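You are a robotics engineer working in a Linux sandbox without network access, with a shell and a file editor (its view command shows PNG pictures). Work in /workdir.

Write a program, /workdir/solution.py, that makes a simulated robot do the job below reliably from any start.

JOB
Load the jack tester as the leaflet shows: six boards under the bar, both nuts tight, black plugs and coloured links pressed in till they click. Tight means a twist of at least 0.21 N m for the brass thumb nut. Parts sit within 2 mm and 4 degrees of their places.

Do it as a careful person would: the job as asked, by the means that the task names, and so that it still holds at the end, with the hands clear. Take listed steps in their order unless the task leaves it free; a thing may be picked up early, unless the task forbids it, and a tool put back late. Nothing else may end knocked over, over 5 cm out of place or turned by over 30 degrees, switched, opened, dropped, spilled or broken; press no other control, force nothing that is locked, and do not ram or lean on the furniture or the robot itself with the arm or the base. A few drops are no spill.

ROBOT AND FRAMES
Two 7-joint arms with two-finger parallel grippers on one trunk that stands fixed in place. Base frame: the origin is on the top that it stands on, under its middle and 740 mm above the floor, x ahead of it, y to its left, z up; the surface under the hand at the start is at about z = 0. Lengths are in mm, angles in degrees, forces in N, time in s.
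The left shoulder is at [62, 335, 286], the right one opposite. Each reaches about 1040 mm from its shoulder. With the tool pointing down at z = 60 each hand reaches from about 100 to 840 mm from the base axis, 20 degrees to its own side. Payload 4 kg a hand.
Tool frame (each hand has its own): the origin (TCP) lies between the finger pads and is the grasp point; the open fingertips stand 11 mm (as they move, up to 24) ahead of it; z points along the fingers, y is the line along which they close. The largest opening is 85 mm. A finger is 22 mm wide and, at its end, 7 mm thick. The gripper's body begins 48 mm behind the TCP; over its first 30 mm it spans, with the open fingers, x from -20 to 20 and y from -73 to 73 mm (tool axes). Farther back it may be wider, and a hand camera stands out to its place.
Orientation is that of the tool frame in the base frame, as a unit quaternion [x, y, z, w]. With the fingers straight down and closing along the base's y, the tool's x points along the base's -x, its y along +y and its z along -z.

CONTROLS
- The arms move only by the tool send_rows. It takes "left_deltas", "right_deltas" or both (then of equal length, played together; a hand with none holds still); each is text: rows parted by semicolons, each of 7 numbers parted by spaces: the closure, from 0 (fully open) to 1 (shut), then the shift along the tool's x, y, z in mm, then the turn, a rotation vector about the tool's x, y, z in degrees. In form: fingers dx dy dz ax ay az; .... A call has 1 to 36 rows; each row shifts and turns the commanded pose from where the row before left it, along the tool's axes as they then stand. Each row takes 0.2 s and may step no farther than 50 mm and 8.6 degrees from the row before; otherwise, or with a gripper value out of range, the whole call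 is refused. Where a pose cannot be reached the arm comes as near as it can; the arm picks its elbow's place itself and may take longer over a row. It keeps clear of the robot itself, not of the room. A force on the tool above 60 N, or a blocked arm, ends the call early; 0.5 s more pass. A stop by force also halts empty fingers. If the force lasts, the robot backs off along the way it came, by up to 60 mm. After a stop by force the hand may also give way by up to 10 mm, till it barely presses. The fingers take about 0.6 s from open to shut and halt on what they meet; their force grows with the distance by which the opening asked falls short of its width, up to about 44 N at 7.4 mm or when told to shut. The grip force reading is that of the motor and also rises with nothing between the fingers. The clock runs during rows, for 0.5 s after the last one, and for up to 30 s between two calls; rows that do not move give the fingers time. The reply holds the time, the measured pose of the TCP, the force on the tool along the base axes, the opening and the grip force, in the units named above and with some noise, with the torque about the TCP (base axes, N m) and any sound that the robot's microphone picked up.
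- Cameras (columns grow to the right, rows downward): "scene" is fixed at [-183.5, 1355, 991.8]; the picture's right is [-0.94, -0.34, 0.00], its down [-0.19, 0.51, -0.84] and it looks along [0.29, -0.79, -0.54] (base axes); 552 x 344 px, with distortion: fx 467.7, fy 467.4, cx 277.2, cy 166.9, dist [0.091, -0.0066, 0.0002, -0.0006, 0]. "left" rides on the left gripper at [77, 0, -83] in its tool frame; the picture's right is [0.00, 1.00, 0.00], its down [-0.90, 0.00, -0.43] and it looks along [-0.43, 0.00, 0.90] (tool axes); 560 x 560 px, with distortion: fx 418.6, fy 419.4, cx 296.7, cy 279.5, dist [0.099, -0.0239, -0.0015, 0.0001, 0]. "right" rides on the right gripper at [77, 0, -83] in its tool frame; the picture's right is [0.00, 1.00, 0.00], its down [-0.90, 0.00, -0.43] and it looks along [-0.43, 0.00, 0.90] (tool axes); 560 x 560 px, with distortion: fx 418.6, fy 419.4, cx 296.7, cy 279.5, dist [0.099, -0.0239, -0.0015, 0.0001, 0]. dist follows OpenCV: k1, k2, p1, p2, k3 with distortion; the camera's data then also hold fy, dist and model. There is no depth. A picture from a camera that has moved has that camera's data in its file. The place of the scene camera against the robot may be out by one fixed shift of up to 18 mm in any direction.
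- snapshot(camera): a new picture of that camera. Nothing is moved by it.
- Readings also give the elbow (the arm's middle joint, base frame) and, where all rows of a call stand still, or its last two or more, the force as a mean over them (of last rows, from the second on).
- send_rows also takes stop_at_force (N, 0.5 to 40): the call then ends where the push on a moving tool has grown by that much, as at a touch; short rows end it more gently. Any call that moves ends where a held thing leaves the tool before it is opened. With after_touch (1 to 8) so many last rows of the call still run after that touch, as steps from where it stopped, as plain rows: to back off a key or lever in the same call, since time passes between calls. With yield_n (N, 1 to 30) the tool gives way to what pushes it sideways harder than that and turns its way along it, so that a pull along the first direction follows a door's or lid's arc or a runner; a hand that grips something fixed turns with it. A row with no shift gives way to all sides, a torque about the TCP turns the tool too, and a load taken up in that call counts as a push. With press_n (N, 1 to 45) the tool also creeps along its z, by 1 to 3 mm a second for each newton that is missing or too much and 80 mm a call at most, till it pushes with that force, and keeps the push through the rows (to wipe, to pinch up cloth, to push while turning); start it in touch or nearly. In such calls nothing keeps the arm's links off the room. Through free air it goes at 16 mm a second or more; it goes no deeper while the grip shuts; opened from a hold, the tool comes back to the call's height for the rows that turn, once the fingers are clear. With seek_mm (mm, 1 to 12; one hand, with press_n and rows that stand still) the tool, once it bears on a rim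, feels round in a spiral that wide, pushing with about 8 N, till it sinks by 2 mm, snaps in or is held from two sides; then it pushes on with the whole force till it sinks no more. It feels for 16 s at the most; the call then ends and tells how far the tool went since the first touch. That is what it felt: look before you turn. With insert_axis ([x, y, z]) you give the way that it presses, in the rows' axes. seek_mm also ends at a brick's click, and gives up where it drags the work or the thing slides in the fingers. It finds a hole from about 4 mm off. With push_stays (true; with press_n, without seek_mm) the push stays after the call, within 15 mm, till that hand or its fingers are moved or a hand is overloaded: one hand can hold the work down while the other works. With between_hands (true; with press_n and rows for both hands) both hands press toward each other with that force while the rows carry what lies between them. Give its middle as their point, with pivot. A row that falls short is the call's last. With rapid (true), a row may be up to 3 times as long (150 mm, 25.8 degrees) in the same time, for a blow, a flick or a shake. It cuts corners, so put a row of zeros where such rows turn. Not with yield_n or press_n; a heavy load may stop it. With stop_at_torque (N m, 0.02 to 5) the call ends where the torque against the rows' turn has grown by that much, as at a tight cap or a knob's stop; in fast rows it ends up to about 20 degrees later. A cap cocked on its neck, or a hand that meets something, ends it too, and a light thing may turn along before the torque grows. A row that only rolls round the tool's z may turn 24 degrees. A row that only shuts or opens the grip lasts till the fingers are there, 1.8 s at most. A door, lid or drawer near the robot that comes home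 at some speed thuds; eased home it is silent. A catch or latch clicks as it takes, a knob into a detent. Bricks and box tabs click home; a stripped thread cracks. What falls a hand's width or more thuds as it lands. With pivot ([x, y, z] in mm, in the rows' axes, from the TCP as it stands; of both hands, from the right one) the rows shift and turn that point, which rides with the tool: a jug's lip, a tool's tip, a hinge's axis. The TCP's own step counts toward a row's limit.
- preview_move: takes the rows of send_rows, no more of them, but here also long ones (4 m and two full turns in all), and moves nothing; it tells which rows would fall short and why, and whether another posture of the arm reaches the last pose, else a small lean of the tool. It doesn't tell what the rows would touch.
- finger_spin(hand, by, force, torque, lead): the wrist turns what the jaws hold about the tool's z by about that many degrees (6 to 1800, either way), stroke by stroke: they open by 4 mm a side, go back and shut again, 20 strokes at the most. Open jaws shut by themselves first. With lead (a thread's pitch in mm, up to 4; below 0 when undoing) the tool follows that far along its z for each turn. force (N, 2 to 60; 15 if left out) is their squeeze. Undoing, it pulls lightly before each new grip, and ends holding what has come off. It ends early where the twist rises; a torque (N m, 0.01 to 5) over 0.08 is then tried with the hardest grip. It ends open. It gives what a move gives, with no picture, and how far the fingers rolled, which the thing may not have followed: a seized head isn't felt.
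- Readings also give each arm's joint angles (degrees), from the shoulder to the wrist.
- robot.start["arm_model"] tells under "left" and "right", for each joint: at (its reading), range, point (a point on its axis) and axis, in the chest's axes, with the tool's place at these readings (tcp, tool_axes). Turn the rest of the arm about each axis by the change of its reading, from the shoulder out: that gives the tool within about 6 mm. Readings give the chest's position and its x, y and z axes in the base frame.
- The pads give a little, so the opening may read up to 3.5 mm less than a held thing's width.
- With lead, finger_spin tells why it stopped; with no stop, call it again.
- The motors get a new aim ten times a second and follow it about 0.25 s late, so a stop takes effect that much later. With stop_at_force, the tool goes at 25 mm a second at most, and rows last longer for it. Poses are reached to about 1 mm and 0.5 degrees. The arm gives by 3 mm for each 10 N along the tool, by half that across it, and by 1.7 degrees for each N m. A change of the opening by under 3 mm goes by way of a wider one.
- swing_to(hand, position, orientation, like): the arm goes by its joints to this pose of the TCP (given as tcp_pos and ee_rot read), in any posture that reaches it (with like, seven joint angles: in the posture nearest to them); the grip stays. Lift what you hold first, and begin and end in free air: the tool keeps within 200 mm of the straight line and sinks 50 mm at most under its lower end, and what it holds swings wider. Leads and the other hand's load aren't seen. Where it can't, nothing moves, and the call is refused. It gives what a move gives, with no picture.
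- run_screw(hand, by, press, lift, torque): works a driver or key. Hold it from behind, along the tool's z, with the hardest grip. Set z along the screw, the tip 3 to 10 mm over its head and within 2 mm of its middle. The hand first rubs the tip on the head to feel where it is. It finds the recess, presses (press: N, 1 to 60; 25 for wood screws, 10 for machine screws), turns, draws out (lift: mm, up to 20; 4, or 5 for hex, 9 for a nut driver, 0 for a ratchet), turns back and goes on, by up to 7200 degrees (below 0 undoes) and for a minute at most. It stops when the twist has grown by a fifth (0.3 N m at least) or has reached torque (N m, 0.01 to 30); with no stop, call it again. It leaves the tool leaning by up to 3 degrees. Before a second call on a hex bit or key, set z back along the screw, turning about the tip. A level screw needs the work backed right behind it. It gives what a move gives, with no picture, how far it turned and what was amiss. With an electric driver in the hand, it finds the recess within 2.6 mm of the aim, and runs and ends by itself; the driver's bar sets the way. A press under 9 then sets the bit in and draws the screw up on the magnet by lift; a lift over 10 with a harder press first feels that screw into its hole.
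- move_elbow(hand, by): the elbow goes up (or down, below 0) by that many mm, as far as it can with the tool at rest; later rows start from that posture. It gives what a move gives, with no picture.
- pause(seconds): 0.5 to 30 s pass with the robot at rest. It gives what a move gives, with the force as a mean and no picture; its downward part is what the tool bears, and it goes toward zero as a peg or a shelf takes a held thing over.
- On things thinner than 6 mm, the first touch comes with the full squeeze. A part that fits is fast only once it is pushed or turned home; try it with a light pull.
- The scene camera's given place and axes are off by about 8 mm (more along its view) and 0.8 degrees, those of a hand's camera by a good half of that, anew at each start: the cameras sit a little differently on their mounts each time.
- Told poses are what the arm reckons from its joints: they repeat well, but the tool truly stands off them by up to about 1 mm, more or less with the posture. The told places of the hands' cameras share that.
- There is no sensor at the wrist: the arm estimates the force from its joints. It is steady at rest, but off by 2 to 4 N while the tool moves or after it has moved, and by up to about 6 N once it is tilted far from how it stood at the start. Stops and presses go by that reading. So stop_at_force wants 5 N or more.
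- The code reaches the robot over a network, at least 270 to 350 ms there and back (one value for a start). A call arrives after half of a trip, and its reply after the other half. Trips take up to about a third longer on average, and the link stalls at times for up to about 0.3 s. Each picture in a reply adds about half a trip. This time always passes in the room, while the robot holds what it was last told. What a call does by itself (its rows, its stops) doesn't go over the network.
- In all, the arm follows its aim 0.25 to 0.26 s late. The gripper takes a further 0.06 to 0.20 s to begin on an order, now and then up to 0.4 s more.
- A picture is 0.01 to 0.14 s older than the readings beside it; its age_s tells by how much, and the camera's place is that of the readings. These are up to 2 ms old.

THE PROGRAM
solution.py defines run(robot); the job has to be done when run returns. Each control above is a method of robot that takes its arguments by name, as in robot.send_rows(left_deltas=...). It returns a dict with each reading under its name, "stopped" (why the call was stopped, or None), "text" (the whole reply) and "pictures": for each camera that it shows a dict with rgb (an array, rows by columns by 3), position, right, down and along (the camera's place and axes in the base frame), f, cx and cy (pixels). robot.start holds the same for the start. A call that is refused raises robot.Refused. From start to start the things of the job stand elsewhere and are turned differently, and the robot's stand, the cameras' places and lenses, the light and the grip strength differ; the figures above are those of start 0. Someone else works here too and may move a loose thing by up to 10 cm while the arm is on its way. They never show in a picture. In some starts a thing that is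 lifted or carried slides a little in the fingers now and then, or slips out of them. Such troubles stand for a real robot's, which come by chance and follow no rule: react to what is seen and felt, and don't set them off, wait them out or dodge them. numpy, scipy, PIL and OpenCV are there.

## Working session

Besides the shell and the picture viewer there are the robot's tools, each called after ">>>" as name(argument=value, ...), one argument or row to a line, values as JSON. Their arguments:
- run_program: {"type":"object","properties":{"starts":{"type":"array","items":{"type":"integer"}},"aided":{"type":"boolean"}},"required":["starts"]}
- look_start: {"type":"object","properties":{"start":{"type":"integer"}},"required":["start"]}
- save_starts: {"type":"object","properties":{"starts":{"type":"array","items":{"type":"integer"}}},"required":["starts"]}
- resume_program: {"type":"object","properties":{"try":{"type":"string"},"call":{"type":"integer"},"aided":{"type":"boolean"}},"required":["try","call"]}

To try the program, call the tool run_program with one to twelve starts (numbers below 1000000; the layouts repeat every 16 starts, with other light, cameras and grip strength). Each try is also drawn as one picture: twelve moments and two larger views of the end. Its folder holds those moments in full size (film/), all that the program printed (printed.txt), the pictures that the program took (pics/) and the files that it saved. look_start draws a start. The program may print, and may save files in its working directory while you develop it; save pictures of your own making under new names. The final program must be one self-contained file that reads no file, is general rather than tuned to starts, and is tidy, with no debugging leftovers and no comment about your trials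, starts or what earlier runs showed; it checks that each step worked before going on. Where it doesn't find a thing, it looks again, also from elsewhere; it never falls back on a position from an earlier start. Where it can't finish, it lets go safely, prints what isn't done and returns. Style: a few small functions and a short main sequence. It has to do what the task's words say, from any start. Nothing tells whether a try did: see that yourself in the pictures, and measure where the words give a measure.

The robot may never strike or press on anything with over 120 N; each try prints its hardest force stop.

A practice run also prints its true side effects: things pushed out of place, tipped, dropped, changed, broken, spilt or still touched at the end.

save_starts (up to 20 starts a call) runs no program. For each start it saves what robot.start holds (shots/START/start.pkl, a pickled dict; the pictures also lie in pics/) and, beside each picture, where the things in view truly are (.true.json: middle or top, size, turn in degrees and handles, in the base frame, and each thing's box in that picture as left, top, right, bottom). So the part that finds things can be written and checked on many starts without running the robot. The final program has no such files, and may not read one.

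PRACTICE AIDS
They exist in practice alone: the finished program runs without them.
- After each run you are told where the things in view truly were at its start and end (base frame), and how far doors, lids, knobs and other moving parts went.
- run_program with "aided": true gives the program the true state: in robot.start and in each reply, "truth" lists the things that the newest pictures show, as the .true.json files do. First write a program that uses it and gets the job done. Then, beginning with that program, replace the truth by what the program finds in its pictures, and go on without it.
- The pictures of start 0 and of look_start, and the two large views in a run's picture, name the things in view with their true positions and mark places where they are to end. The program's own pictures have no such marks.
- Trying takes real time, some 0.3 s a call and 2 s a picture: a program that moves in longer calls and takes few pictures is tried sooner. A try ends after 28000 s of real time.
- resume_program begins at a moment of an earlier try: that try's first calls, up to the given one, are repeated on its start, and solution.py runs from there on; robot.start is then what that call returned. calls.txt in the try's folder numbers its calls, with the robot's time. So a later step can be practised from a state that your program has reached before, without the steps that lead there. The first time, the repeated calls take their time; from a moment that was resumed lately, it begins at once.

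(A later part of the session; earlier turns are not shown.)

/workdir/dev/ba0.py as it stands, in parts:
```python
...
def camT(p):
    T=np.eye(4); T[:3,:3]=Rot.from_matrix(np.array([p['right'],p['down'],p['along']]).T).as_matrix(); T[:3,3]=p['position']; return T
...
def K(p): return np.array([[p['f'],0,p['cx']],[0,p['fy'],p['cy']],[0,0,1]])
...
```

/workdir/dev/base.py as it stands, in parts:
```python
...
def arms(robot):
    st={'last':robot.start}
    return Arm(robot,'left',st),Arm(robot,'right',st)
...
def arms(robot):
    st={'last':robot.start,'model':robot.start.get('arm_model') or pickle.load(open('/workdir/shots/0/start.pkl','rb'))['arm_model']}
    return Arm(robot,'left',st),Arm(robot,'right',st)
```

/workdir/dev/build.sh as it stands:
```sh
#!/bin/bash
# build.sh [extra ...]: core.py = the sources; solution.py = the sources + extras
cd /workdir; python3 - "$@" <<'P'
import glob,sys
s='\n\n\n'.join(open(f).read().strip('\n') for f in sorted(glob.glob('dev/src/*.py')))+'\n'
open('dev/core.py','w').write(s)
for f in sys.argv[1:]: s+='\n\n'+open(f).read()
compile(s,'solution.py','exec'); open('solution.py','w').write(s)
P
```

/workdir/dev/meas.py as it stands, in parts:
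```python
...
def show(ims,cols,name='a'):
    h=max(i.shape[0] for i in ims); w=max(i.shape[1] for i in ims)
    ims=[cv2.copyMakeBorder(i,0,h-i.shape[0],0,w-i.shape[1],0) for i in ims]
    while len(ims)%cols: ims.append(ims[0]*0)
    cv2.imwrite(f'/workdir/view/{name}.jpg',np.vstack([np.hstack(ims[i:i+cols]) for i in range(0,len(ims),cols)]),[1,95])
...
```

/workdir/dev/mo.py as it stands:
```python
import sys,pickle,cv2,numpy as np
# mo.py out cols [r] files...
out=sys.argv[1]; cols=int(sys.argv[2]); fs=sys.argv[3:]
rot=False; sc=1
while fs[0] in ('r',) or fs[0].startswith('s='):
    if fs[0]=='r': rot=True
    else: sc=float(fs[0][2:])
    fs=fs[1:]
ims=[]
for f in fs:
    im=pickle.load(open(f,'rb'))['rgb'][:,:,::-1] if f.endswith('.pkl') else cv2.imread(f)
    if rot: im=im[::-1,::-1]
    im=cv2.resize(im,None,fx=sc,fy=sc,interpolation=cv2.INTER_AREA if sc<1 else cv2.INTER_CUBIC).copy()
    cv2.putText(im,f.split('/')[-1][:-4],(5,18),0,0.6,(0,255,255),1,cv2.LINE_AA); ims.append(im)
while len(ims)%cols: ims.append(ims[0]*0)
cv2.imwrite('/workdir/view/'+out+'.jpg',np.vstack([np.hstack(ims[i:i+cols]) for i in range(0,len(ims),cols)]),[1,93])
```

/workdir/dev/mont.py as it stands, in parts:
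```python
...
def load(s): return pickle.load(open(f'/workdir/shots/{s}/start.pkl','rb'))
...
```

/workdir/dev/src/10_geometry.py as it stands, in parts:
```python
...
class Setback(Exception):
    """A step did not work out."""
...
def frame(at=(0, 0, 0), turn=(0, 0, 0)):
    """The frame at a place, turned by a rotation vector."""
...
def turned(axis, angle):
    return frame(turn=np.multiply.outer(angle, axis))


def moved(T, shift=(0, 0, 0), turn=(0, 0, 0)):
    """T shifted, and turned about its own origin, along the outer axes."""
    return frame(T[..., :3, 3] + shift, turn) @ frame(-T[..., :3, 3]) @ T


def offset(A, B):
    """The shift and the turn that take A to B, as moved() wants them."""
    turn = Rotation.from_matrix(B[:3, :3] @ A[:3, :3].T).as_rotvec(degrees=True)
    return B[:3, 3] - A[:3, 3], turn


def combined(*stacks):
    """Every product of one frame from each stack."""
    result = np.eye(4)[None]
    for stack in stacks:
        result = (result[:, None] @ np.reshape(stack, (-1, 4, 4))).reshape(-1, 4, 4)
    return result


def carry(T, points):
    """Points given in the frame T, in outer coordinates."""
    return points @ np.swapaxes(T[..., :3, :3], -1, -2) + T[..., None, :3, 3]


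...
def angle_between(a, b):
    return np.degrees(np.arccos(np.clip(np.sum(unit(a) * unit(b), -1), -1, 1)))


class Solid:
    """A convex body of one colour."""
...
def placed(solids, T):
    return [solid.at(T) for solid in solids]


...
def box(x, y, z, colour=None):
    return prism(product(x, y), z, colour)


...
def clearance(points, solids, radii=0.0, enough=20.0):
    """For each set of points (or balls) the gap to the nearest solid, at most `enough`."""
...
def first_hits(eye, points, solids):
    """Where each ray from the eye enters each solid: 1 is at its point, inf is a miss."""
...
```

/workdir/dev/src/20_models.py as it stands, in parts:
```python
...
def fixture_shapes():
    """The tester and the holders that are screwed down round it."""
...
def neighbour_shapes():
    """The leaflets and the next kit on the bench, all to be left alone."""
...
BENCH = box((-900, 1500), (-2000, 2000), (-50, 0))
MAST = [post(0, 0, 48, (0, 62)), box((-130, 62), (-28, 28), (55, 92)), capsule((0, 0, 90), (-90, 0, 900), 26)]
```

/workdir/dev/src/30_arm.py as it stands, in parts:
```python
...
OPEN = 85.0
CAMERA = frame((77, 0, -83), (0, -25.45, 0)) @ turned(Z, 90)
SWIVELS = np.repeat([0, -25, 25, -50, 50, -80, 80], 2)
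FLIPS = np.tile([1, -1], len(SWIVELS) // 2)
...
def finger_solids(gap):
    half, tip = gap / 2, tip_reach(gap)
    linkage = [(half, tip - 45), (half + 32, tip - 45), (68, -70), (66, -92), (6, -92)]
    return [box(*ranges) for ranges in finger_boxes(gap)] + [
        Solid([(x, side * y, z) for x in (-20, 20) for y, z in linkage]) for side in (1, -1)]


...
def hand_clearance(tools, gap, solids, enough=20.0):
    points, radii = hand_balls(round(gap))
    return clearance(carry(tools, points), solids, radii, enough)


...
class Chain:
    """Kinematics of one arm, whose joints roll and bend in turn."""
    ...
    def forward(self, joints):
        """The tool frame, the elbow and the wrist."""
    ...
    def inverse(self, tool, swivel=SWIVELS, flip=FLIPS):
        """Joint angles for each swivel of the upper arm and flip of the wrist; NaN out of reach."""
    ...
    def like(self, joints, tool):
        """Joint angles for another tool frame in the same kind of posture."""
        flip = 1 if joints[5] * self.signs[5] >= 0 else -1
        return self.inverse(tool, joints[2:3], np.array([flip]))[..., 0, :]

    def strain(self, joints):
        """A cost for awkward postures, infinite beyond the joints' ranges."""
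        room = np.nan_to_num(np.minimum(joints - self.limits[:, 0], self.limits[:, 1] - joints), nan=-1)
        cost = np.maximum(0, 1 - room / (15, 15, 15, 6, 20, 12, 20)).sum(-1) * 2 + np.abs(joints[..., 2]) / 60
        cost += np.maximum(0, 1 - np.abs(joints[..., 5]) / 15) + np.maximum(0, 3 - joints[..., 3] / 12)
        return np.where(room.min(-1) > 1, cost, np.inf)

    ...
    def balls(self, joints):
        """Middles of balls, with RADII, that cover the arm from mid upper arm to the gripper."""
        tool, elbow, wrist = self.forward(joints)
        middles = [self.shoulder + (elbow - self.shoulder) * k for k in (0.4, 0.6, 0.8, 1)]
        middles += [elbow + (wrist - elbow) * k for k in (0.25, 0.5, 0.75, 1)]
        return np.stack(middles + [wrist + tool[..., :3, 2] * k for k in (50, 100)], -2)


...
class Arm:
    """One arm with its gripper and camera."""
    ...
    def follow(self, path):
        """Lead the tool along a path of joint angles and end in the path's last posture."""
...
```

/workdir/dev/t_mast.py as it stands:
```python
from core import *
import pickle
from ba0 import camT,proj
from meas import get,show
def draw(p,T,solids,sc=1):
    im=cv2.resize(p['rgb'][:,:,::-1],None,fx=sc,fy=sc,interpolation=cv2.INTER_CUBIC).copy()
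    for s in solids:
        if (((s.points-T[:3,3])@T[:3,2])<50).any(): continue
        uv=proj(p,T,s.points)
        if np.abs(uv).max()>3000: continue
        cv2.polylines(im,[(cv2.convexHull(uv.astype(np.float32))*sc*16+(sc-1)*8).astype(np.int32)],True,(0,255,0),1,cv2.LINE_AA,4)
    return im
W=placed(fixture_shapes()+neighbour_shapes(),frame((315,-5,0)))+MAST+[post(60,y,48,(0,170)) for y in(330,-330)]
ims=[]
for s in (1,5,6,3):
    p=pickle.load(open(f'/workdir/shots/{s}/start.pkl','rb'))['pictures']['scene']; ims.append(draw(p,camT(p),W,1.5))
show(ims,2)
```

View /workdir/view/a.jpg

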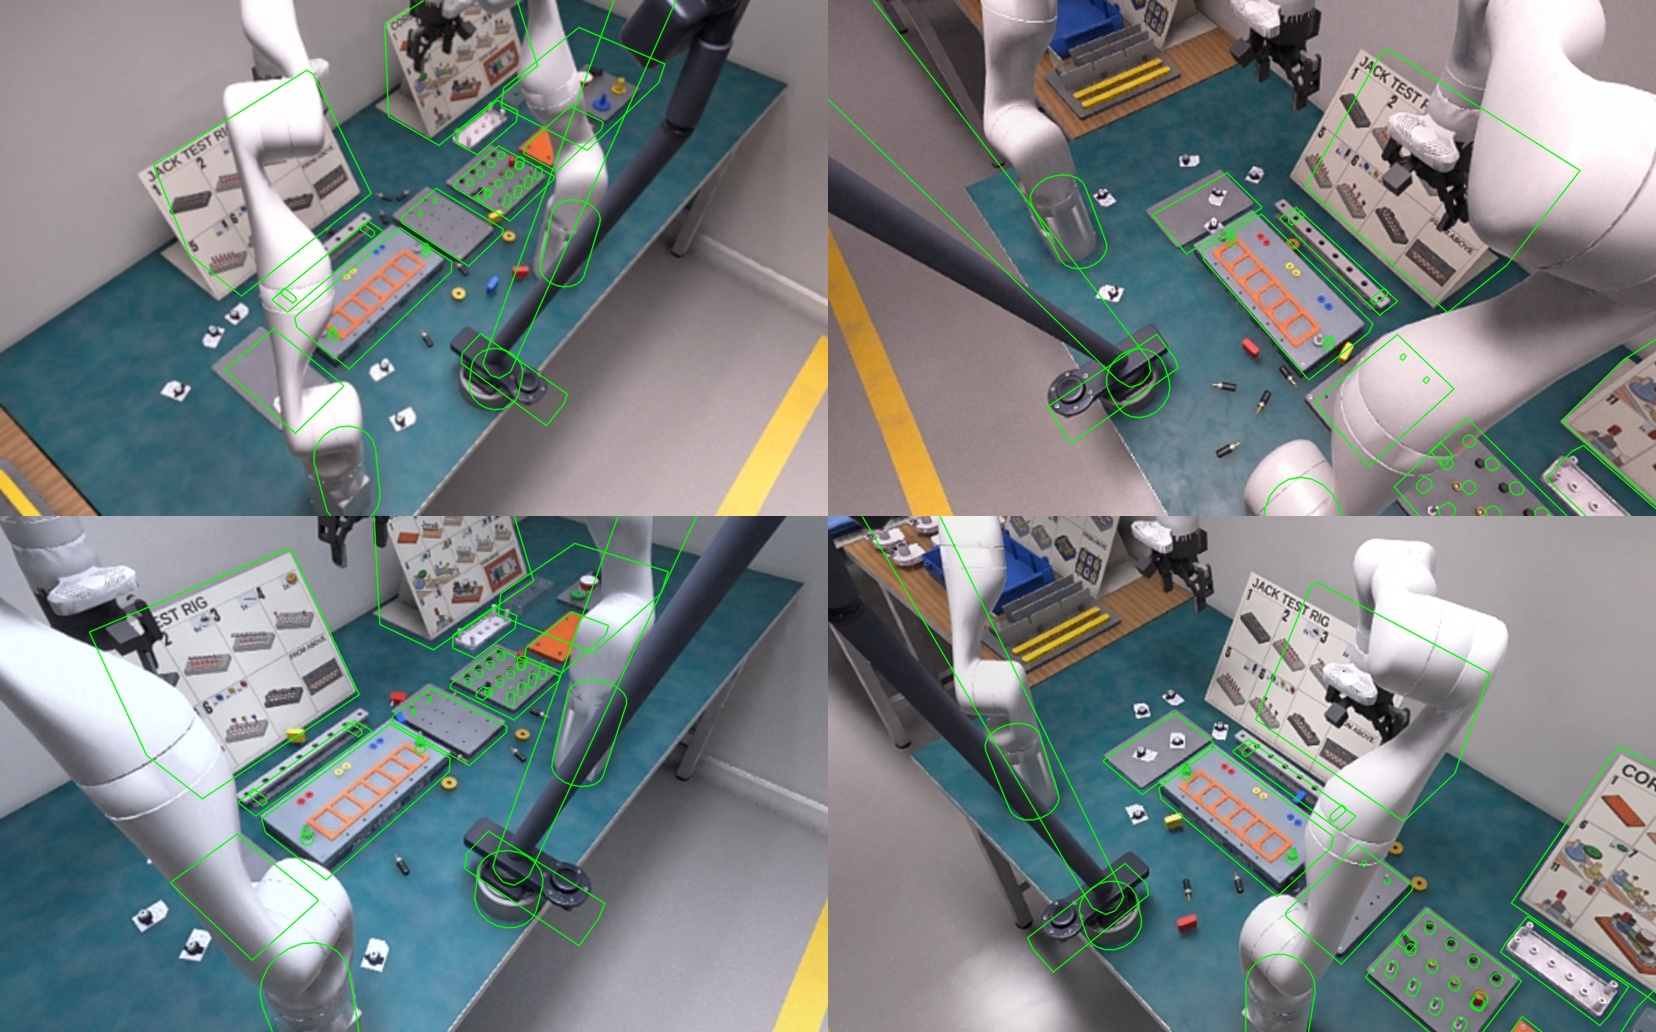

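```bash
cd /workdir; python3 - <<'E'
import sys; sys.path.insert(0,'dev')
import pickle,numpy as np
from ba0 import camT,K
import cv2
# mast axis from picked pixels (1.5x montage)
for s,pts in ((1,[(678,130),(500,350)]),(5,[(2,178),(300,358)]),(6,[(745,20),(520,330)]),(3,[(18,95),(285,365)])):
    p=pickle.load(open(f'shots/{s}/start.pkl','rb'))['pictures']['scene']; T=camT(p)
    n=cv2.undistortPoints(np.array(pts,float).reshape(-1,1,2)/1.5,K(p),p['dist'])[:,0]; d=np.c_[n,np.ones(2)]@T[:3,:3].T
    print((T[:3,3]+d*(-T[1,3]/d[:,1])[:,None]).round())
E
sed -i 's/capsule((0, 0, 90), (-90, 0, 900), 26)/capsule((0, 0, 90), (-150, 0, 760), 28)/; s/box((-130, 62), (-28, 28), (55, 92))/box((-110, 64), (-28, 34), (55, 92))/' dev/src/20_models.py
cat > dev/src/40_view.py <<'E'
# ---------------------------------------------------------------- pictures

def ramp(value, low, high):
    return np.clip((value - low) / (high - low), 0, 1)


class View:
    """A hand camera's picture, with where it was taken from."""

    def __init__(self, picture, tool, arm, gap, blockers):
        self.rgb, self.arm = picture["rgb"], arm
        self.matrix = np.array([[picture["f"], 0, picture["cx"]],
                                [0, picture.get("fy", picture["f"]), picture["cy"]], [0, 0, 1]])
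        self.lens = np.array(picture.get("dist", np.zeros(5)), float)
        axes = np.array([picture["right"], picture["down"], picture["along"]]).T
        self.tool = frame(tool[:3, 3], Rotation.from_matrix(axes @ CAMERA[:3, :3].T).as_rotvec(degrees=True))
        self.blockers = blockers + placed(finger_solids(round(gap)), self.tool)
        self.maps = {}

    @property
    def camera(self):
        return self.tool @ self.arm.mount

    @property
    def eye(self):
        return self.camera[:3, 3]

    def project(self, points):
        camera = self.camera
        local = (points - camera[:3, 3]) @ camera[:3, :3]
        x, y = (local[..., n] / np.maximum(local[..., 2], 5) for n in (0, 1))
        k1, k2, p1, p2, k3 = self.lens
        r2 = np.minimum(x * x + y * y, 1.3)
        swell = 1 + r2 * (k1 + r2 * (k2 + r2 * k3)) + 2 * (p1 * y.clip(-1, 1) + p2 * x.clip(-1, 1))
        return np.stack([x * swell + p2 * r2, y * swell + p1 * r2], -1) * self.matrix.diagonal()[:2] + self.matrix[:2, 2]

    def on_level(self, pixels, height):
        """The points at a height that these pixels show."""
        flat = cv2.undistortPoints(np.reshape(pixels, (-1, 1, 2)).astype(float), self.matrix, self.lens)[:, 0]
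        rays = np.c_[flat, np.ones(len(flat))] @ self.camera[:3, :3].T
        return self.eye + rays * ((height - self.eye[2]) / np.minimum(rays[:, 2], -0.02))[:, None]

    def frames(self, pixels, border=3):
        return ((pixels >= border) & (pixels < np.array(self.rgb.shape[1::-1]) - border)).all(-1)

    def scale(self, point):
        """Pixels per mm at a point."""
        camera = self.camera
        return self.matrix[0, 0] / max((point - camera[:3, 3]) @ camera[:3, 2], 20)

    def map(self, colour):
        hsv = cv2.cvtColor(self.rgb.astype(np.float32) / 255, cv2.COLOR_RGB2HSV)
        return (np.abs(hsv[..., 0] - 20) < 10) * ramp(hsv[..., 1], 0.3, 0.5)
E
cat > dev/src/60_cell.py <<'E'
# ---------------------------------------------------------------- moving about the bench

def raised(chain, joints, height):
    """The posture with the hand lifted by about that much."""
    lifted = chain.like(joints, moved(chain.forward(joints)[0], height * Z))
    if np.isfinite(chain.strain(lifted)) and np.abs(lifted - joints).max() < 60:
        return lifted
    return joints - np.eye(7)[1] * chain.signs[1] * height / 6


def routes(chain, start, goal):
    """Paths of joint angles from start to goal, the most direct first."""
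    def through(*stops):
        legs = [np.linspace(a, b, int(np.abs(b - a).max() / 1.5) + 2)[1:] for a, b in zip(stops, stops[1:])]
        return np.vstack([start] + legs)

    yield through(start, goal)
    for height in (40, 90, 160, 260):
        yield through(start, raised(chain, start, height), raised(chain, goal, height), goal)
    for back, height in product((0, 60), (0, 60, 160)):
        ends = [chain.like(end, chain.forward(end)[0] @ frame(-back * Z)) for end in (start, goal)]
        if np.isfinite(chain.strain(np.array(ends))).all():
            first, last = (raised(chain, end, height) for end in ends)
            high = [np.where(np.isin(np.arange(7), (1, 3)), chain.parked, end) for end in (first, last)]
            yield through(start, first, last, goal)
            yield through(start, first, *high, last, goal)


class Cell:
    """The robot and what is known of the bench."""

    def __init__(self, robot):
        readings = dict(robot.start)
        self.robot = robot
        self.arms = [Arm(robot, side, readings) for side in ("left", "right")]
        self.standing = MAST + [solid for arm in self.arms for solid in arm.column]
        self.fixtures = []
        self.leaflets = [box((535, 900), (-1500, 1500), (0, 200)), box((640, 900), (-1500, 1500), (0, 280))]
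        self.tester = None
        self.parts = []
        self.views = []

    def other(self, arm):
        return self.arms[arm is self.arms[0]]

    def obstacles(self, without=None):
        loose = [solid for part in self.parts if part is not without for solid in part.solids()]
        return [BENCH] + self.standing + self.fixtures + self.leaflets + loose

    def room(self, arm, joints, gap, solids, enough=25.0):
        """The clearance of the arm, its hand and its load in each posture."""
        tools = arm.chain.forward(joints)[0]
        gaps = np.minimum(hand_clearance(tools, gap, solids, enough),
                          clearance(arm.chain.balls(joints), solids, Chain.RADII, enough))
        if arm.load:
            points = carry(tools @ arm.load.in_hand, arm.load.kind.points)
            gaps = np.minimum(gaps, clearance(points, solids, 0, enough))
        return gaps

    def route(self, arm, goal, solids):
        best, best_room = None, -np.inf
        for path in routes(arm.chain, arm.joints, goal):
            room = self.room(arm, np.vstack([path[::2], goal]), arm.gap, solids)
            if room.min() > min(room[0], room[-1]) - 1:
                return path
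            if room.min() > best_room:
                best, best_room = path, room.min()
        if best_room < 8:
            raise Setback(f"no free way for the {arm.side} arm")
        return best

    def travel(self, arm, goal, make_way=True):
        """Take the arm through free air to a posture; the other arm gives way if it has to."""
        other, solids = self.other(arm), self.obstacles(arm.load)
        path = self.route(arm, goal, solids + other.solids(other.parked if make_way else other.joints))
        if make_way and self.room(arm, path[::3], arm.gap, other.solids(other.joints), 90).min() < 90:
            self.park(other)
        if not arm.follow(path):
            arm.swing(goal)
        if norm(offset(arm.tool, arm.chain.forward(goal)[0])[0]) > 8:
            raise Setback(f"the {arm.side} arm did not arrive")

    def park(self, arm):
        goal = arm.parked.copy()
        goal[4:] = arm.joints[4:]
        self.travel(arm, goal, make_way=False)

    def snap(self, arm):
        picture = self.robot.snapshot(camera=arm.side)["pictures"][arm.side]
        other = self.other(arm)
        view = View(picture, arm.tool, arm, arm.gap, other.solids(other.joints))
        self.views.append(view)
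        return view

    def look(self, target, distance, slant=20, arms=None, apart=()):
        """Picture a place from about that distance and slant, and not from where the `apart` views were."""
        aims = combined(turned(Z, np.arange(0, 360, 30)), turned(Y, 180 - np.arange(10, 61, 10)),
                        turned(Z, np.arange(0, 360, 45)))
        cost = np.abs(angle_between(aims[:, :3, 2], -Z) - slant) / 12
        for view in apart:
            cost += np.maximum(0, 45 - angle_between(aims[:, :3, 2], target - view.eye)) / 8
        solids, options = self.obstacles(), []
        for arm, stretch in product(arms or self.arms, (1, 1.3, 1.7)):
            tools = frame(target) @ aims @ frame(-distance * stretch * Z) @ inv(arm.mount)
            joints = arm.chain.inverse(tools, SWIVELS[:6], FLIPS[:6])
            total = arm.chain.strain(joints) + np.nan_to_num(np.abs(joints - arm.joints).max(-1)) / 80
            for n, k in enumerate(total.argmin(1)):
                options.append((total[n, k] + cost[n] + 5 * (stretch - 1), arm, joints[n, k], tools[n]))
        for total, arm, joints, tool in sorted(options, key=lambda option: option[0])[:400]:
            if not np.isfinite(total) or self.room(arm, joints[None], OPEN, solids)[0] < 22 or tool[2, 3] < 85:
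                continue
            if first_hits((tool @ arm.mount)[:3, 3], target[None], self.standing + self.fixtures).min() > 0.97:
                self.travel(arm, joints)
                return self.snap(arm)
        raise Setback("no place to look from")
E
cat > dev/x_survey.py <<'E'
import pickle, time
def run(robot):
    t0=time.time()
    cell=Cell(robot); log=[]
    snap0=robot.snapshot
    def snap(arm):
        r=snap0(camera=arm.side); picture=r["pictures"][arm.side]; other=cell.other(arm)
        log.append(dict(picture=picture,tool=arm.tool,side=arm.side,gap=arm.gap,other=other.joints,truth=r.get('truth'),tag=tag))
        return View(picture, arm.tool, arm, arm.gap, [])
    cell.snap=snap
    sw=Arm.swing
    def swing(a,j):
        print('swing',a.side,(a.joints-j).round(),j.round()); return sw(a,j)
    Arm.swing=swing
    y=np.mean([a.tool[1,3] for a in cell.arms]); tag='find'
    v=cell.look(np.array([330,y,30]),500,10)
    cs,h=cv2.findContours((v.map('orange')>.5).astype(np.uint8),cv2.RETR_EXTERNAL,cv2.CHAIN_APPROX_NONE)
    for c in cs:
        (x,y),(w,l),a=cv2.minAreaRect(v.on_level(c,39)[:,:2].astype(np.float32))
        if abs(max(w,l)-254)<20 and abs(min(w,l)-62)<15: cell.tester=frame((x+25,y,0))
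    print('tester',cell.tester[:3,3].round())
    cell.fixtures=placed(fixture_shapes()+neighbour_shapes()[2:],cell.tester)
    o=cell.tester[:3,3]
    cell.leaflets=placed([Solid([(200+dx,s,z) for s in (-1000,350) for dx,z in ((0,0),(155,270),(275,270),(275,0))])],cell.tester)
    tag='cal'
    for arm in cell.arms:
        vs=[]
        for k in range(3): vs.append(cell.look(o+(-10,0,45),230,30,[arm],vs))
    tag='survey'
    for x,y in [(-170,380),(110,380),(110,130),(-170,130),(-170,-120),(110,-120),(130,-350),(-170,-370)]:
        try: cell.look(o+(x,y,45),380,15)
        except Setback as e: print(x,y,e)
    print('survey done',time.time()-t0,cell.arms[0].readings['time'])
    seen=[]
    for l in log:
        for t in l['truth']:
            if any(k in t['name'] for k in('jack','bar','thumb','plug')) and not any(norm(np.subtract(t['centre'],s['centre']))<5 for s in seen): seen.append(t)
    odd=[t for t in seen if t['tilt']!=(90 if 'test' in t['name'] else 0)]
    tag='close'
    for t in sorted(odd,key=lambda t:-abs(t['tilt']%90-0))[:3]:
        try:
            v=cell.look(np.array(t['centre'])+(0,0,5),170,20); cell.look(np.array(t['centre'])+(0,0,5),170,30,None,[v])
        except Setback as e: print(t,e)
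    pickle.dump(dict(log=log,start={k:v for k,v in robot.start.items() if k!='pictures'}),open('log.pkl','wb'))
    print('n',len(seen),time.time()-t0)
E
dev/build.sh dev/x_survey.py
```

```text
[[-159.    0.  731.]
 [  -1.    0.  133.]]
[[-125.    0.  619.]
 [   0.    0.  132.]]
[[-127.    0.  604.]
 [  -7.    0.  140.]]
[[-152.    0.  732.]
 [  19.    0.  114.]]
```

>>> run_program(
  starts=[12,14],
  aided=true,
)

```text
start 12: the program crashed; ended at 6 s after 3 calls; force stops 0; side effects: none; picture: runs/005_start12/film.png
truly, at the start (base frame, mm): jack board middle [225.0, 93.0, 15.0], turned 105.0 degrees; jack board middle [108.0, 193.0, 9.0], turned -8.0 degrees; jack board middle [122.0, 58.0, 9.0], turned 33.0 degrees; jack board middle [25.0, -142.0, 9.0], turned -145.0 degrees; jack board middle [134.0, -56.0, 9.0], turned 33.0 degrees; jack board middle [439.0, 66.0, 9.0], turned -152.0 degrees; clamp bar middle [405.0, -155.0, 21.0], turned -90.0 degrees; brass thumb nut middle [149.0, -375.0, 8.0], turned -106.0 degrees; brass thumb nut middle [447.0, -114.0, 8.0], turned 13.0 degrees; black test plug middle [402.0, -404.0, 7.0], turned 137.0 degrees; black test plug middle [143.0, -142.0, 7.0], turned 139.0 degrees; black test plug middle [437.0, -474.0, 7.0], turned -6.0 degrees; black test plug middle [443.0, -155.0, 7.0], turned -170.0 degrees; black test plug middle [-21.0, -316.0, 7.0], turned -148.0 degrees; red link plug middle [415.0, -351.0, 20.0], turned -53.0 degrees; yellow link plug middle [164.0, -189.0, 20.0], turned -170.0 degrees
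truly, at the end (base frame, mm): jack board middle [225.0, 93.0, 15.0], turned 105.0 degrees; jack board middle [108.0, 193.0, 9.0], turned -8.0 degrees; jack board middle [122.0, 58.0, 9.0], turned 33.0 degrees; jack board middle [25.0, -142.0, 9.0], turned -145.0 degrees; jack board middle [134.0, -56.0, 9.0], turned 33.0 degrees; jack board middle [439.0, 66.0, 9.0], turned -152.0 degrees; clamp bar middle [405.0, -155.0, 21.0], turned -90.0 degrees; brass thumb nut middle [149.0, -375.0, 8.0], turned -106.0 degrees; brass thumb nut middle [447.0, -114.0, 8.0], turned 13.0 degrees; black test plug middle [402.0, -404.0, 7.0], turned 137.0 degrees; black test plug middle [143.0, -142.0, 7.0], turned 139.0 degrees; black test plug middle [437.0, -474.0, 7.0], turned -6.0 degrees; black test plug middle [443.0, -155.0, 7.0], turned -170.0 degrees; black test plug middle [-21.0, -316.0, 7.0], turned -148.0 degrees; black test plug middle [92.0, -530.0, 7.0], turned -19.0 degrees; red link plug middle [415.0, -351.0, 20.0], turned -53.0 degrees
swing left [-17.   3. -33.  -1.  15.  -2. -11.] [ 47.  24.   0.  59. -20. 100. 117.]
Traceback (most recent call last):
  File "solution.py", line 679, in run
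    print('tester',cell.tester[:3,3].round())
                   ~~~~~~~~~~~^^^^^^
TypeError: 'NoneType' object is not subscriptable

start 14: the program ran to its end; ended at 124 s after 51 calls; force stops 1, the hardest at 60 N; side effects: none; picture: runs/005_start14/film.png
truly, at the start (base frame, mm): jack board middle [172.0, 901.0, 9.0], turned 77.0 degrees; jack board middle [127.0, 660.0, 9.0], turned -70.0 degrees; jack board middle [438.0, 887.0, 9.0], turned -175.0 degrees; jack board middle [141.0, 725.0, 9.0], turned 116.0 degrees; jack board middle [464.0, 734.0, 9.0], turned -1.0 degrees; jack board middle [295.0, 750.0, 15.0], turned -14.0 degrees; clamp bar middle [455.0, 495.0, 21.0], turned -90.0 degrees; brass thumb nut middle [209.0, 219.0, 11.0], turned -16.0 degrees; brass thumb nut middle [267.0, 159.0, 8.0], turned -113.0 degrees; black test plug middle [165.0, 559.0, 7.0], turned 84.0 degrees; black test plug middle [462.0, 251.0, 7.0], turned -62.0 degrees; black test plug middle [443.0, 122.0, 7.0], turned -63.0 degrees; black test plug middle [320.0, 197.0, 25.0], turned -100.0 degrees; red link plug middle [105.0, 439.0, 20.0], turned -158.0 degrees; yellow link plug middle [128.0, 251.0, 20.0], turned -103.0 degrees; blue link plug middle [404.0, 488.0, 20.0], turned 63.0 degrees
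truly, at the end (base frame, mm): jack board middle [172.0, 901.0, 9.0], turned 77.0 degrees; jack board middle [127.0, 660.0, 9.0], turned -70.0 degrees; jack board middle [438.0, 887.0, 9.0], turned -175.0 degrees; jack board middle [141.0, 725.0, 9.0], turned 116.0 degrees; jack board middle [464.0, 734.0, 9.0], turned -1.0 degrees; jack board middle [295.0, 750.0, 15.0], turned -14.0 degrees; clamp bar middle [455.0, 495.0, 21.0], turned -90.0 degrees; brass thumb nut middle [209.0, 219.0, 11.0], turned -16.0 degrees; brass thumb nut middle [267.0, 159.0, 8.0], turned -113.0 degrees; black test plug middle [165.0, 559.0, 7.0], turned 84.0 degrees; black test plug middle [462.0, 251.0, 7.0], turned -62.0 degrees; black test plug middle [443.0, 122.0, 7.0], turned -63.0 degrees; black test plug middle [320.0, 197.0, 25.0], turned -100.0 degrees; red link plug middle [105.0, 439.0, 20.0], turned -158.0 degrees; yellow link plug middle [128.0, 251.0, 20.0], turned -103.0 degrees; blue link plug middle [404.0, 488.0, 20.0], turned 63.0 degrees
tester [316. 490.   0.]
swing right [ 11.   2.  32.   1. -38.   0.  18.] [80. 59.  0. 47. 19. 47.  5.]
swing right [125.  43.   9. -32.  -5.   1.   0.] [-90. -10.  -0.  95.  18.  47.   5.]
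-170 380 the right arm did not arrive
swing left [27. -1. 24.  1.  1.  1. -3.] [-110.   -5.    0.  122.  163.  -90.  -71.]
swing left [-32.   1. -32.  -1.   0.   0.  -0.] [-27.  -0.   0. 130. 126. -62. -61.]
swing left [-26.  -1. -20.  -1.  -0.  -4.   7.] [-39. -12.   0. 136. 150. -88. -59.]
survey done 65.2128095626831 77.1
swing left [28. -1. 21.  0. 10.  2. -9.] [-90. -10.   0.  95. 157. -49. -67.]
swing right [-156.  -53.    1.    6.   15.   14. -120.] [ 77.  45.   0.  82.   4.  50. 131.]
swing right [ 60.  -6.  41.   1.  21.   2. -20.] [-90. -10.  -0.  95.  -6.  66. 123.]
n 18 90.30294871330261
```

```bash
cd /workdir; cut -c1-170 runs/005_start14/calls.txt | sed -n 12,26p;  grep -v "snapshot\|send_rows$\|swing_to$" runs/005_start14/calls.txt; ls -la --time-style=full-iso runs/005*/printed.txt runs/005*/solution.py; python3 dev/mo.py a 2 runs/005_start12/pics/00[1-9]_left.png; ls runs/005_start14/film
```

```text
12 29.2 s send_rows
13 29.5 s snapshot
14 30.9 s send_rows
15 33.5 s send_rows
16 36.4 s swing_to
17 36.6 s snapshot
18 41.8 s send_rows
19 48.8 s swing_to
20 53.0 s send_rows
21 53.3 s snapshot
22 55.5 s send_rows
23 55.8 s snapshot
24 58.7 s send_rows
25 59.0 s snapshot
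26 61.6 s send_rows
-rw-r--r-- 1 agent agent   509 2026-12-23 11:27:10.535561130 +0000 runs/005_start12/printed.txt
-rw-r--r-- 1 agent agent 31814 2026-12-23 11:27:04.094569021 +0000 runs/005_start12/solution.py
-rw-r--r-- 1 agent agent   796 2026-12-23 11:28:37.159564296 +0000 runs/005_start14/printed.txt
-rw-r--r-- 1 agent agent 31814 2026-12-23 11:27:06.017165517 +0000 runs/005_start14/solution.py
00_0s.png
01_12s.png
02_17s.png
03_31s.png
04_42s.png
05_55s.png
06_62s.png
07_75s.png
08_86s.png
09_111s.png
10_117s.png
11_124s.png
```

View /workdir/runs/005_start14/film.png

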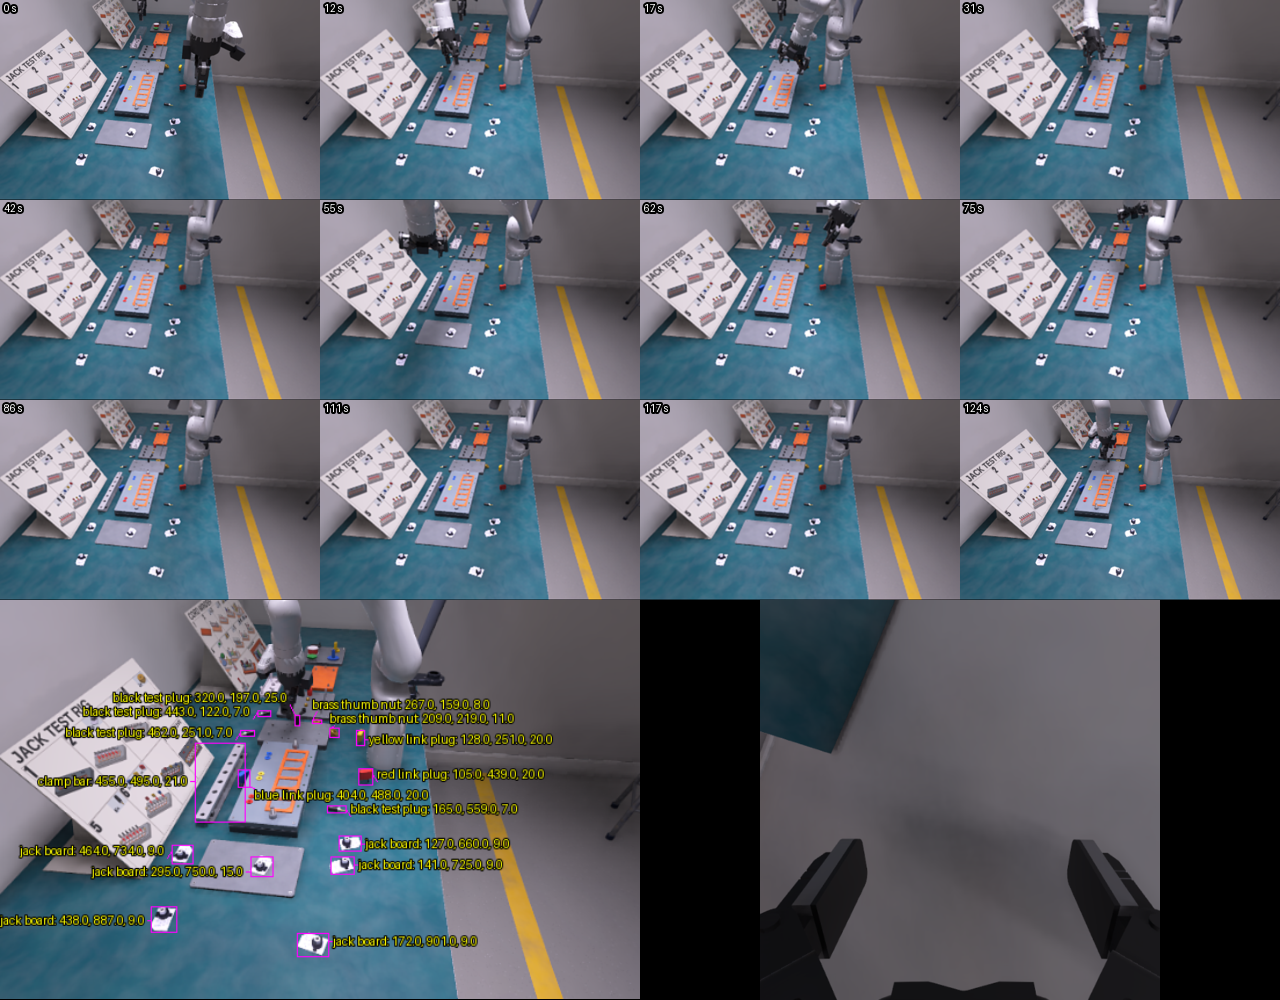

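View /workdir/view/a.jpg

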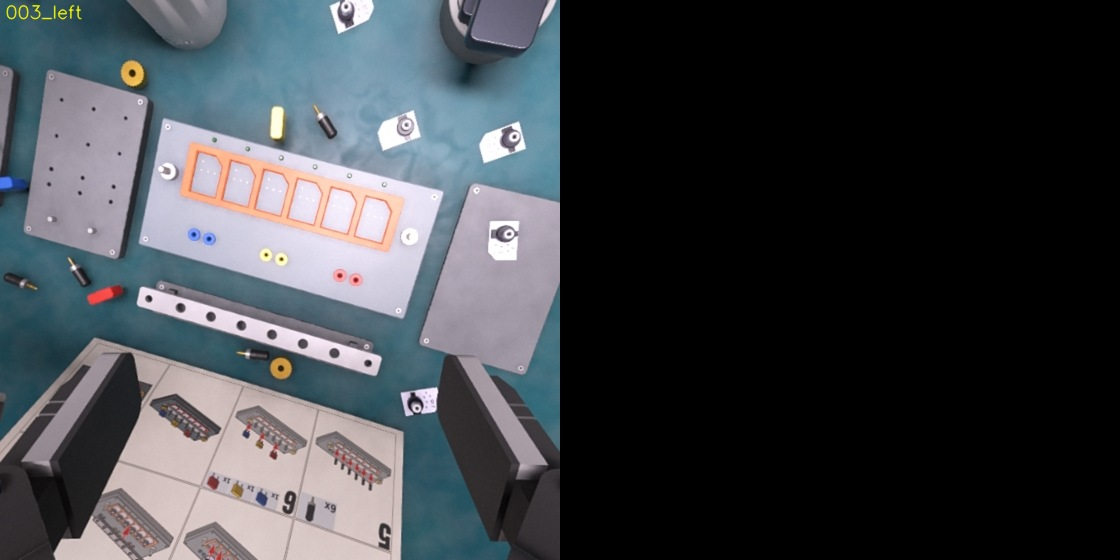

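```bash
cd /workdir; cat > dev/x_log.py <<'E'
import pickle as _pk, time as _tm
class _Logged:
    def __init__(s,robot):
        s._r=robot; s.start=robot.start; s.Refused=robot.Refused; s._f=open('trace.txt','w'); s._n=0; s._t=_tm.time(); s._p=open('calls.pkl','wb')
        if 'arm_model' not in s.start: s.start=dict(s.start,arm_model=_pk.load(open('/workdir/shots/0/start.pkl','rb'))['arm_model'])
        _pk.dump({k:v for k,v in s.start.items() if k!='pictures'},s._p)
    def note(s,*a):
        print('      #',*a,file=s._f,flush=True)
    def __getattr__(s,name):
        def f(**k):
            s._n+=1; t=_tm.time()
            try: r=getattr(s._r,name)(**k)
            except s.Refused as e:
                s._n-=1; print(name,'REFUSED',e,file=s._f,flush=True); _pk.dump((name,k,str(e)),s._p); raise
            side=k.get('hand') or k.get('camera') or ('left' if 'left_deltas' in k else 'right')
            o={a:b for a,b in k.items() if a not in('hand','camera','left_deltas','right_deltas','like','position','orientation')}
            line=f"{s._n} [{t-s._t:.0f}+{_tm.time()-t:.1f}] {name[:5]} {side[0]}"
            if name=='send_rows': line+=f" n={k[side+'_deltas'].count(';')+1}"
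            if 'time' in r:
                ex=[l for l in r['text'].split('\n') if not l.startswith(('time','left_','right_','chest','truth')) and 'joints allow' not in l]
                line+=f" {o or ''} t={r['time']} p={r[side+'_tcp_pos']} F={r[side+'_force']} gap={r[side+'_finger_gap']}/{r[side+'_grasp_force']} q={[round(v) for v in r[side+'_joint angles']]} {' | '.join(ex)}"
            print(line.replace(', ',','),file=s._f,flush=True)
            _pk.dump((name,k,r),s._p); s._p.flush()
            return r
        return f
_run=run
def run(robot):
    import builtins
    r=_Logged(robot)
    def pr(*a,**k):
        builtins.print(*a,**k)
        if 'file' not in k: r.note(*a)
    globals()['print']=pr; globals()['note']=r.note
    np.set_printoptions(precision=1,suppress=True,linewidth=200)
    c=_tm.process_time(); _run(r); builtins.print('real %.0f s, cpu %.0f s'%(_tm.time()-r._t,_tm.process_time()-c))
E
sed -i 's/ramp(hsv\[..., 1\], 0.3, 0.5)/ramp(hsv[..., 1], 0.1, 0.3)/; s/np.abs(hsv\[..., 0\] - 20) < 10/np.abs(hsv[..., 0] - 20) < 16/' dev/src/40_view.py
dev/build.sh dev/x_survey.py dev/x_log.py
```

```text
(no output)
```

>>> run_program(
  starts=[14],
  aided=true,
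)

```text
start 14: the program ran to its end; ended at 105 s after 47 calls; force stops 1, the hardest at 60 N; side effects: none; picture: runs/006_start14/film.png
truly, at the start (base frame, mm): jack board middle [172.0, 901.0, 9.0], turned 77.0 degrees; jack board middle [127.0, 660.0, 9.0], turned -70.0 degrees; jack board middle [438.0, 887.0, 9.0], turned -175.0 degrees; jack board middle [141.0, 725.0, 9.0], turned 116.0 degrees; jack board middle [464.0, 734.0, 9.0], turned -1.0 degrees; jack board middle [295.0, 750.0, 15.0], turned -14.0 degrees; clamp bar middle [455.0, 495.0, 21.0], turned -90.0 degrees; brass thumb nut middle [209.0, 219.0, 11.0], turned -16.0 degrees; brass thumb nut middle [267.0, 159.0, 8.0], turned -113.0 degrees; black test plug middle [165.0, 559.0, 7.0], turned 84.0 degrees; black test plug middle [462.0, 251.0, 7.0], turned -62.0 degrees; black test plug middle [443.0, 122.0, 7.0], turned -63.0 degrees; black test plug middle [320.0, 197.0, 25.0], turned -100.0 degrees; red link plug middle [105.0, 439.0, 20.0], turned -158.0 degrees; yellow link plug middle [128.0, 251.0, 20.0], turned -103.0 degrees; blue link plug middle [404.0, 488.0, 20.0], turned 63.0 degrees
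truly, at the end (base frame, mm): jack board middle [172.0, 901.0, 9.0], turned 77.0 degrees; jack board middle [127.0, 660.0, 9.0], turned -70.0 degrees; jack board middle [438.0, 887.0, 9.0], turned -175.0 degrees; jack board middle [141.0, 725.0, 9.0], turned 116.0 degrees; jack board middle [464.0, 734.0, 9.0], turned -1.0 degrees; jack board middle [295.0, 750.0, 15.0], turned -14.0 degrees; clamp bar middle [455.0, 495.0, 21.0], turned -90.0 degrees; brass thumb nut middle [209.0, 219.0, 11.0], turned -16.0 degrees; brass thumb nut middle [267.0, 159.0, 8.0], turned -113.0 degrees; black test plug middle [165.0, 559.0, 7.0], turned 84.0 degrees; black test plug middle [63.0, 223.0, 7.0], turned -38.0 degrees; black test plug middle [462.0, 251.0, 7.0], turned -62.0 degrees; black test plug middle [382.0, 318.0, 7.0], turned 97.0 degrees; black test plug middle [443.0, 122.0, 7.0], turned -63.0 degrees; black test plug middle [320.0, 197.0, 25.0], turned -100.0 degrees; red link plug middle [105.0, 439.0, 20.0], turned -158.0 degrees
tester [316. 490.   0.]
swing left [27. -1. 20.  0. 11.  3. -8.] [-90. -10.   0.  95. 146. -44.  22.]
swing right [ 11.   2.  32.   1. -37.  -0.  18.] [80. 59.  0. 47. 19. 47.  5.]
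swing right [126.  45.   9. -34.  -5.   3.   1.] [-90. -10.  -0.  95.  18.  47.   5.]
-170 380 the right arm did not arrive
survey done 49.593037605285645 73.2
swing right [-148.  -52.    3.   -3.   23.   19.  -73.] [71. 46.  0. 79. -7. 54. 83.]
swing right [ 14.   2.  28.   1. -24.   4.  16.] [ 73.  49.   0.  72.  -4.  62. -41.]
n 18 68.7381341457367
real 69 s, cpu 1 s
```

```bash
cd /workdir; grep -v snaps runs/006_start14/trace.txt | cut -c1-420 | head -36
```

```text
1 [0+2.0] send_ l n=20  t=4.7 p=[287.3,460.6,420.1] F=[-1.3,0.0,-1.3] gap=85.2/0.0 q=[-28,-20,-7,104,8,79,-55] 
      # tester [316. 490.   0.]
3 [3+1.2] send_ l n=9  t=7.8 p=[288.7,518.5,167.5] F=[0.1,0.9,-1.2] gap=85.2/0.0 q=[-39,11,6,124,-7,46,-71] 
5 [5+1.4] send_ l n=12  t=11.5 p=[346.7,465.6,163.2] F=[1.1,1.0,-2.0] gap=85.2/0.2 q=[-15,19,-10,119,27,55,-53] 
7 [8+2.6] send_ l n=22  t=17.2 p=[257.9,490.5,162.3] F=[-0.4,-0.2,-0.9] gap=85.2/0.1 q=[-50,6,16,137,146,-44,22] 
9 [12+1.9] send_ l n=16  t=21.7 p=[181.2,809.6,569.7] F=[-1.5,1.0,1.1] gap=85.2/0.1 q=[-63,-11,20,95,157,-41,14] 
      # swing left [27. -1. 20.  0. 11.  3. -8.] [-90. -10.   0.  95. 146. -44.  22.]
10 [14+1.1] swing l  t=23.8 p=[180.3,808.3,570.5] F=[-2.3,0.4,1.6] gap=85.2/0.1 q=[-88,-10,2,95,147,-44,22] 
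11 [15+2.0] send_ r n=12  t=27.0 p=[305.3,419.7,151.1] F=[0.4,0.1,1.5] gap=85.2/0.1 q=[59,56,-9,59,-28,38,113] 
13 [18+1.8] send_ r n=15  t=31.3 p=[341.2,430.1,149.8] F=[-0.5,0.4,1.4] gap=85.2/0.0 q=[63,61,10,48,-47,52,16] 
15 [21+0.8] send_ l n=2  t=33.0 p=[177.5,808.1,567.2] F=[-0.9,0.9,0.7] gap=85.2/0.1 q=[-88,-10,1,95,148,-43,20] 
16 [21+1.3] send_ r n=9  t=35.6 p=[264.1,456.8,159.7] F=[0.1,-0.2,0.7] gap=85.2/0.1 q=[91,60,32,48,-18,46,22] 
      # swing right [ 11.   2.  32.   1. -37.  -0.  18.] [80. 59.  0. 47. 19. 47.  5.]
17 [23+1.3] swing r  t=38.5 p=[264.1,456.5,159.5] F=[0.1,0.0,1.1] gap=85.2/0.1 q=[81,59,1,47,18,47,5] 
19 [25+2.4] send_ r n=36  t=43.8 p=[720.5,-13.4,360.6] F=[-9.2,-3.6,3.4] gap=84.8/0.1 q=[36,35,9,61,12,50,6] stops so far: 1,the hardest at 60 N | stopped in row 21 (right hand): the force on the tool passed its limit at 60 N (the readings are from after the stop); the commanded pose is now the measured one
      # swing right [126.  45.   9. -34.  -5.   3.   1.] [-90. -10.  -0.  95.  18.  47.   5.]
20 [27+3.5] swing r  t=50.2 p=[4.7,-786.8,537.8] F=[20.6,33.9,7.1] gap=84.4/0.0 q=[-85,-12,4,95,16,48,8] stops so far: 1,the hardest at 60 N
      # -170 380 the right arm did not arrive
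21 [31+3.0] send_ l n=14  t=54.6 p=[327.8,852.7,301.4] F=[0.0,0.7,-0.3] gap=85.2/0.1 q=[-78,43,3,52,147,-93,-35] stops so far: 1,the hardest at 60 N
23 [35+1.0] send_ l n=6  t=57.1 p=[376.2,675.8,308.3] F=[0.8,-1.0,-1.4] gap=85.2/0.0 q=[-65,36,-2,66,155,-99,-40] stops so far: 1,the hardest at 60 N
25 [37+1.6] send_ l n=11  t=60.7 p=[66.9,709.6,292.3] F=[-0.1,-1.4,-1.1] gap=85.2/0.0 q=[-99,33,17,80,150,-105,-50] stops so far: 1,the hardest at 60 N
27 [40+1.2] send_ l n=8  t=63.6 p=[112.2,462.7,300.1] F=[0.1,-0.2,-1.2] gap=85.2/0.0 q=[-88,-6,20,123,163,-89,-74] stops so far: 1,the hardest at 60 N
29 [42+1.7] send_ l n=11  t=67.1 p=[363.7,477.3,289.0] F=[-0.2,-1.9,0.7] gap=85.2/0.0 q=[-66,19,-7,106,143,-83,-47] stops so far: 1,the hardest at 60 N
31 [45+1.3] send_ l n=7  t=69.8 p=[382.7,248.3,288.8] F=[1.0,-1.1,-2.2] gap=85.2/0.0 q=[-45,0,-18,129,126,-62,-61] stops so far: 1,the hardest at 60 N
33 [47+1.5] send_ l n=7  t=73.2 p=[183.5,231.8,291.7] F=[2.6,-0.9,-2.0] gap=85.2/0.0 q=[-53,-12,-11,136,150,-90,-56] stops so far: 1,the hardest at 60 N
      # survey done 49.593037605285645 73.2
35 [50+2.1] send_ l n=15  t=77.6 p=[214.0,594.9,460.5] F=[-0.8,-0.1,-1.0] gap=85.2/0.2 q=[-72,-11,14,96,153,-88,-60] stops so far: 1,the hardest at 60 N
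36 [52+1.2] send_ r n=36  t=79.5 p=[57.5,-773.5,573.2] F=[0.9,0.1,-0.4] gap=84.8/0.6 q=[-77,-6,3,76,17,73,11] stops so far: 2,the hardest at 60 N | stopped in row 6 (right hand): the arm was blocked (hand on something outside); the commanded pose is now the measured one
      # swing right [-148.  -52.    3.   -3.   23.   19.  -73.] [71. 46.  0. 79. -7. 54. 83.]
37 [53+4.0] swing r  t=88.6 p=[218.7,214.1,85.5] F=[1.3,0.3,1.3] gap=84.0/0.0 q=[70,46,-2,79,-4,54,81] stops so far: 2,the hardest at 60 N
39 [58+0.8] send_ l n=2  t=90.3 p=[201.0,606.5,454.5] F=[-0.8,0.0,0.6] gap=85.2/0.3 q=[-73,-11,13,95,156,-86,-63] stops so far: 2,the hardest at 60 N
40 [59+2.3] send_ r n=18  t=94.8 p=[210.2,219.5,87.0] F=[1.8,0.1,1.2] gap=84.0/0.0 q=[87,51,28,73,-27,66,-25] stops so far: 2,the hardest at 60 N
      # swing right [ 14.   2.  28.   1. -24.   4.  16.] [ 73.  49.   0.  72.  -4.  62. -41.]
41 [61+1.5] swing r  t=97.0 p=[209.9,220.3,86.7] F=[0.4,0.6,0.2] gap=84.0/0.0 q=[73,50,0,72,-3,62,-41] stops so far: 2,the hardest at 60 N
43 [64+0.9] send_ l n=2  t=98.8 p=[185.8,616.9,447.4] F=[-1.3,0.8,-1.1] gap=85.2/0.0 q=[-74,-10,12,95,159,-84,-68] stops so far: 2,the hardest at 60 N
44 [65+0.8] send_ r n=4  t=100.3 p=[311.5,191.4,100.5] F=[0.2,0.0,-0.4] gap=84.0/0.2 q=[67,44,3,80,1,51,-36] stops so far: 2,the hardest at 60 N
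```

```bash
cd /workdir/dev; cat > t_room.py <<'E'
from t_mast import *
W=placed([box((-370,485),(-1250,620),(-1,0)),Solid([(208+dx,s,z) for s in(-900,-460) for dx,z in((0,0),(215,375),(230,375),(230,0))]),Solid([(230+dx,s,z) for s in(-1250,620) for dx,z in((300,0),(300,1),(301,0))])],frame((315,-5,0)))
ims=[]
for s,o in ((1,0),(0,0),(4,-100),(14,500)):
    p=pickle.load(open(f'/workdir/shots/{s}/start.pkl','rb'))['pictures']['scene']; ims.append(draw(p,camT(p),placed(W,frame((0,o,0))),1.5))
show(ims,2)
import json,glob
for s in range(16):
    for t in json.load(open(f'/workdir/shots/{s}/pics/000_scene.true.json'))['things']:
        if 'leaf' in t['name']: print(s,t)
L=pickle.load(open('/workdir/runs/006_start14/log.pkl','rb'))['log']
print({(t['name'],tuple(t['centre']),tuple(t['size']),t['yaw'],t['tilt']) for l in L for t in l['truth'] if not any(k in t['name'] for k in('jack b','bar','thumb','plug'))})
E
python3 t_room.py
```

```text
set()
```

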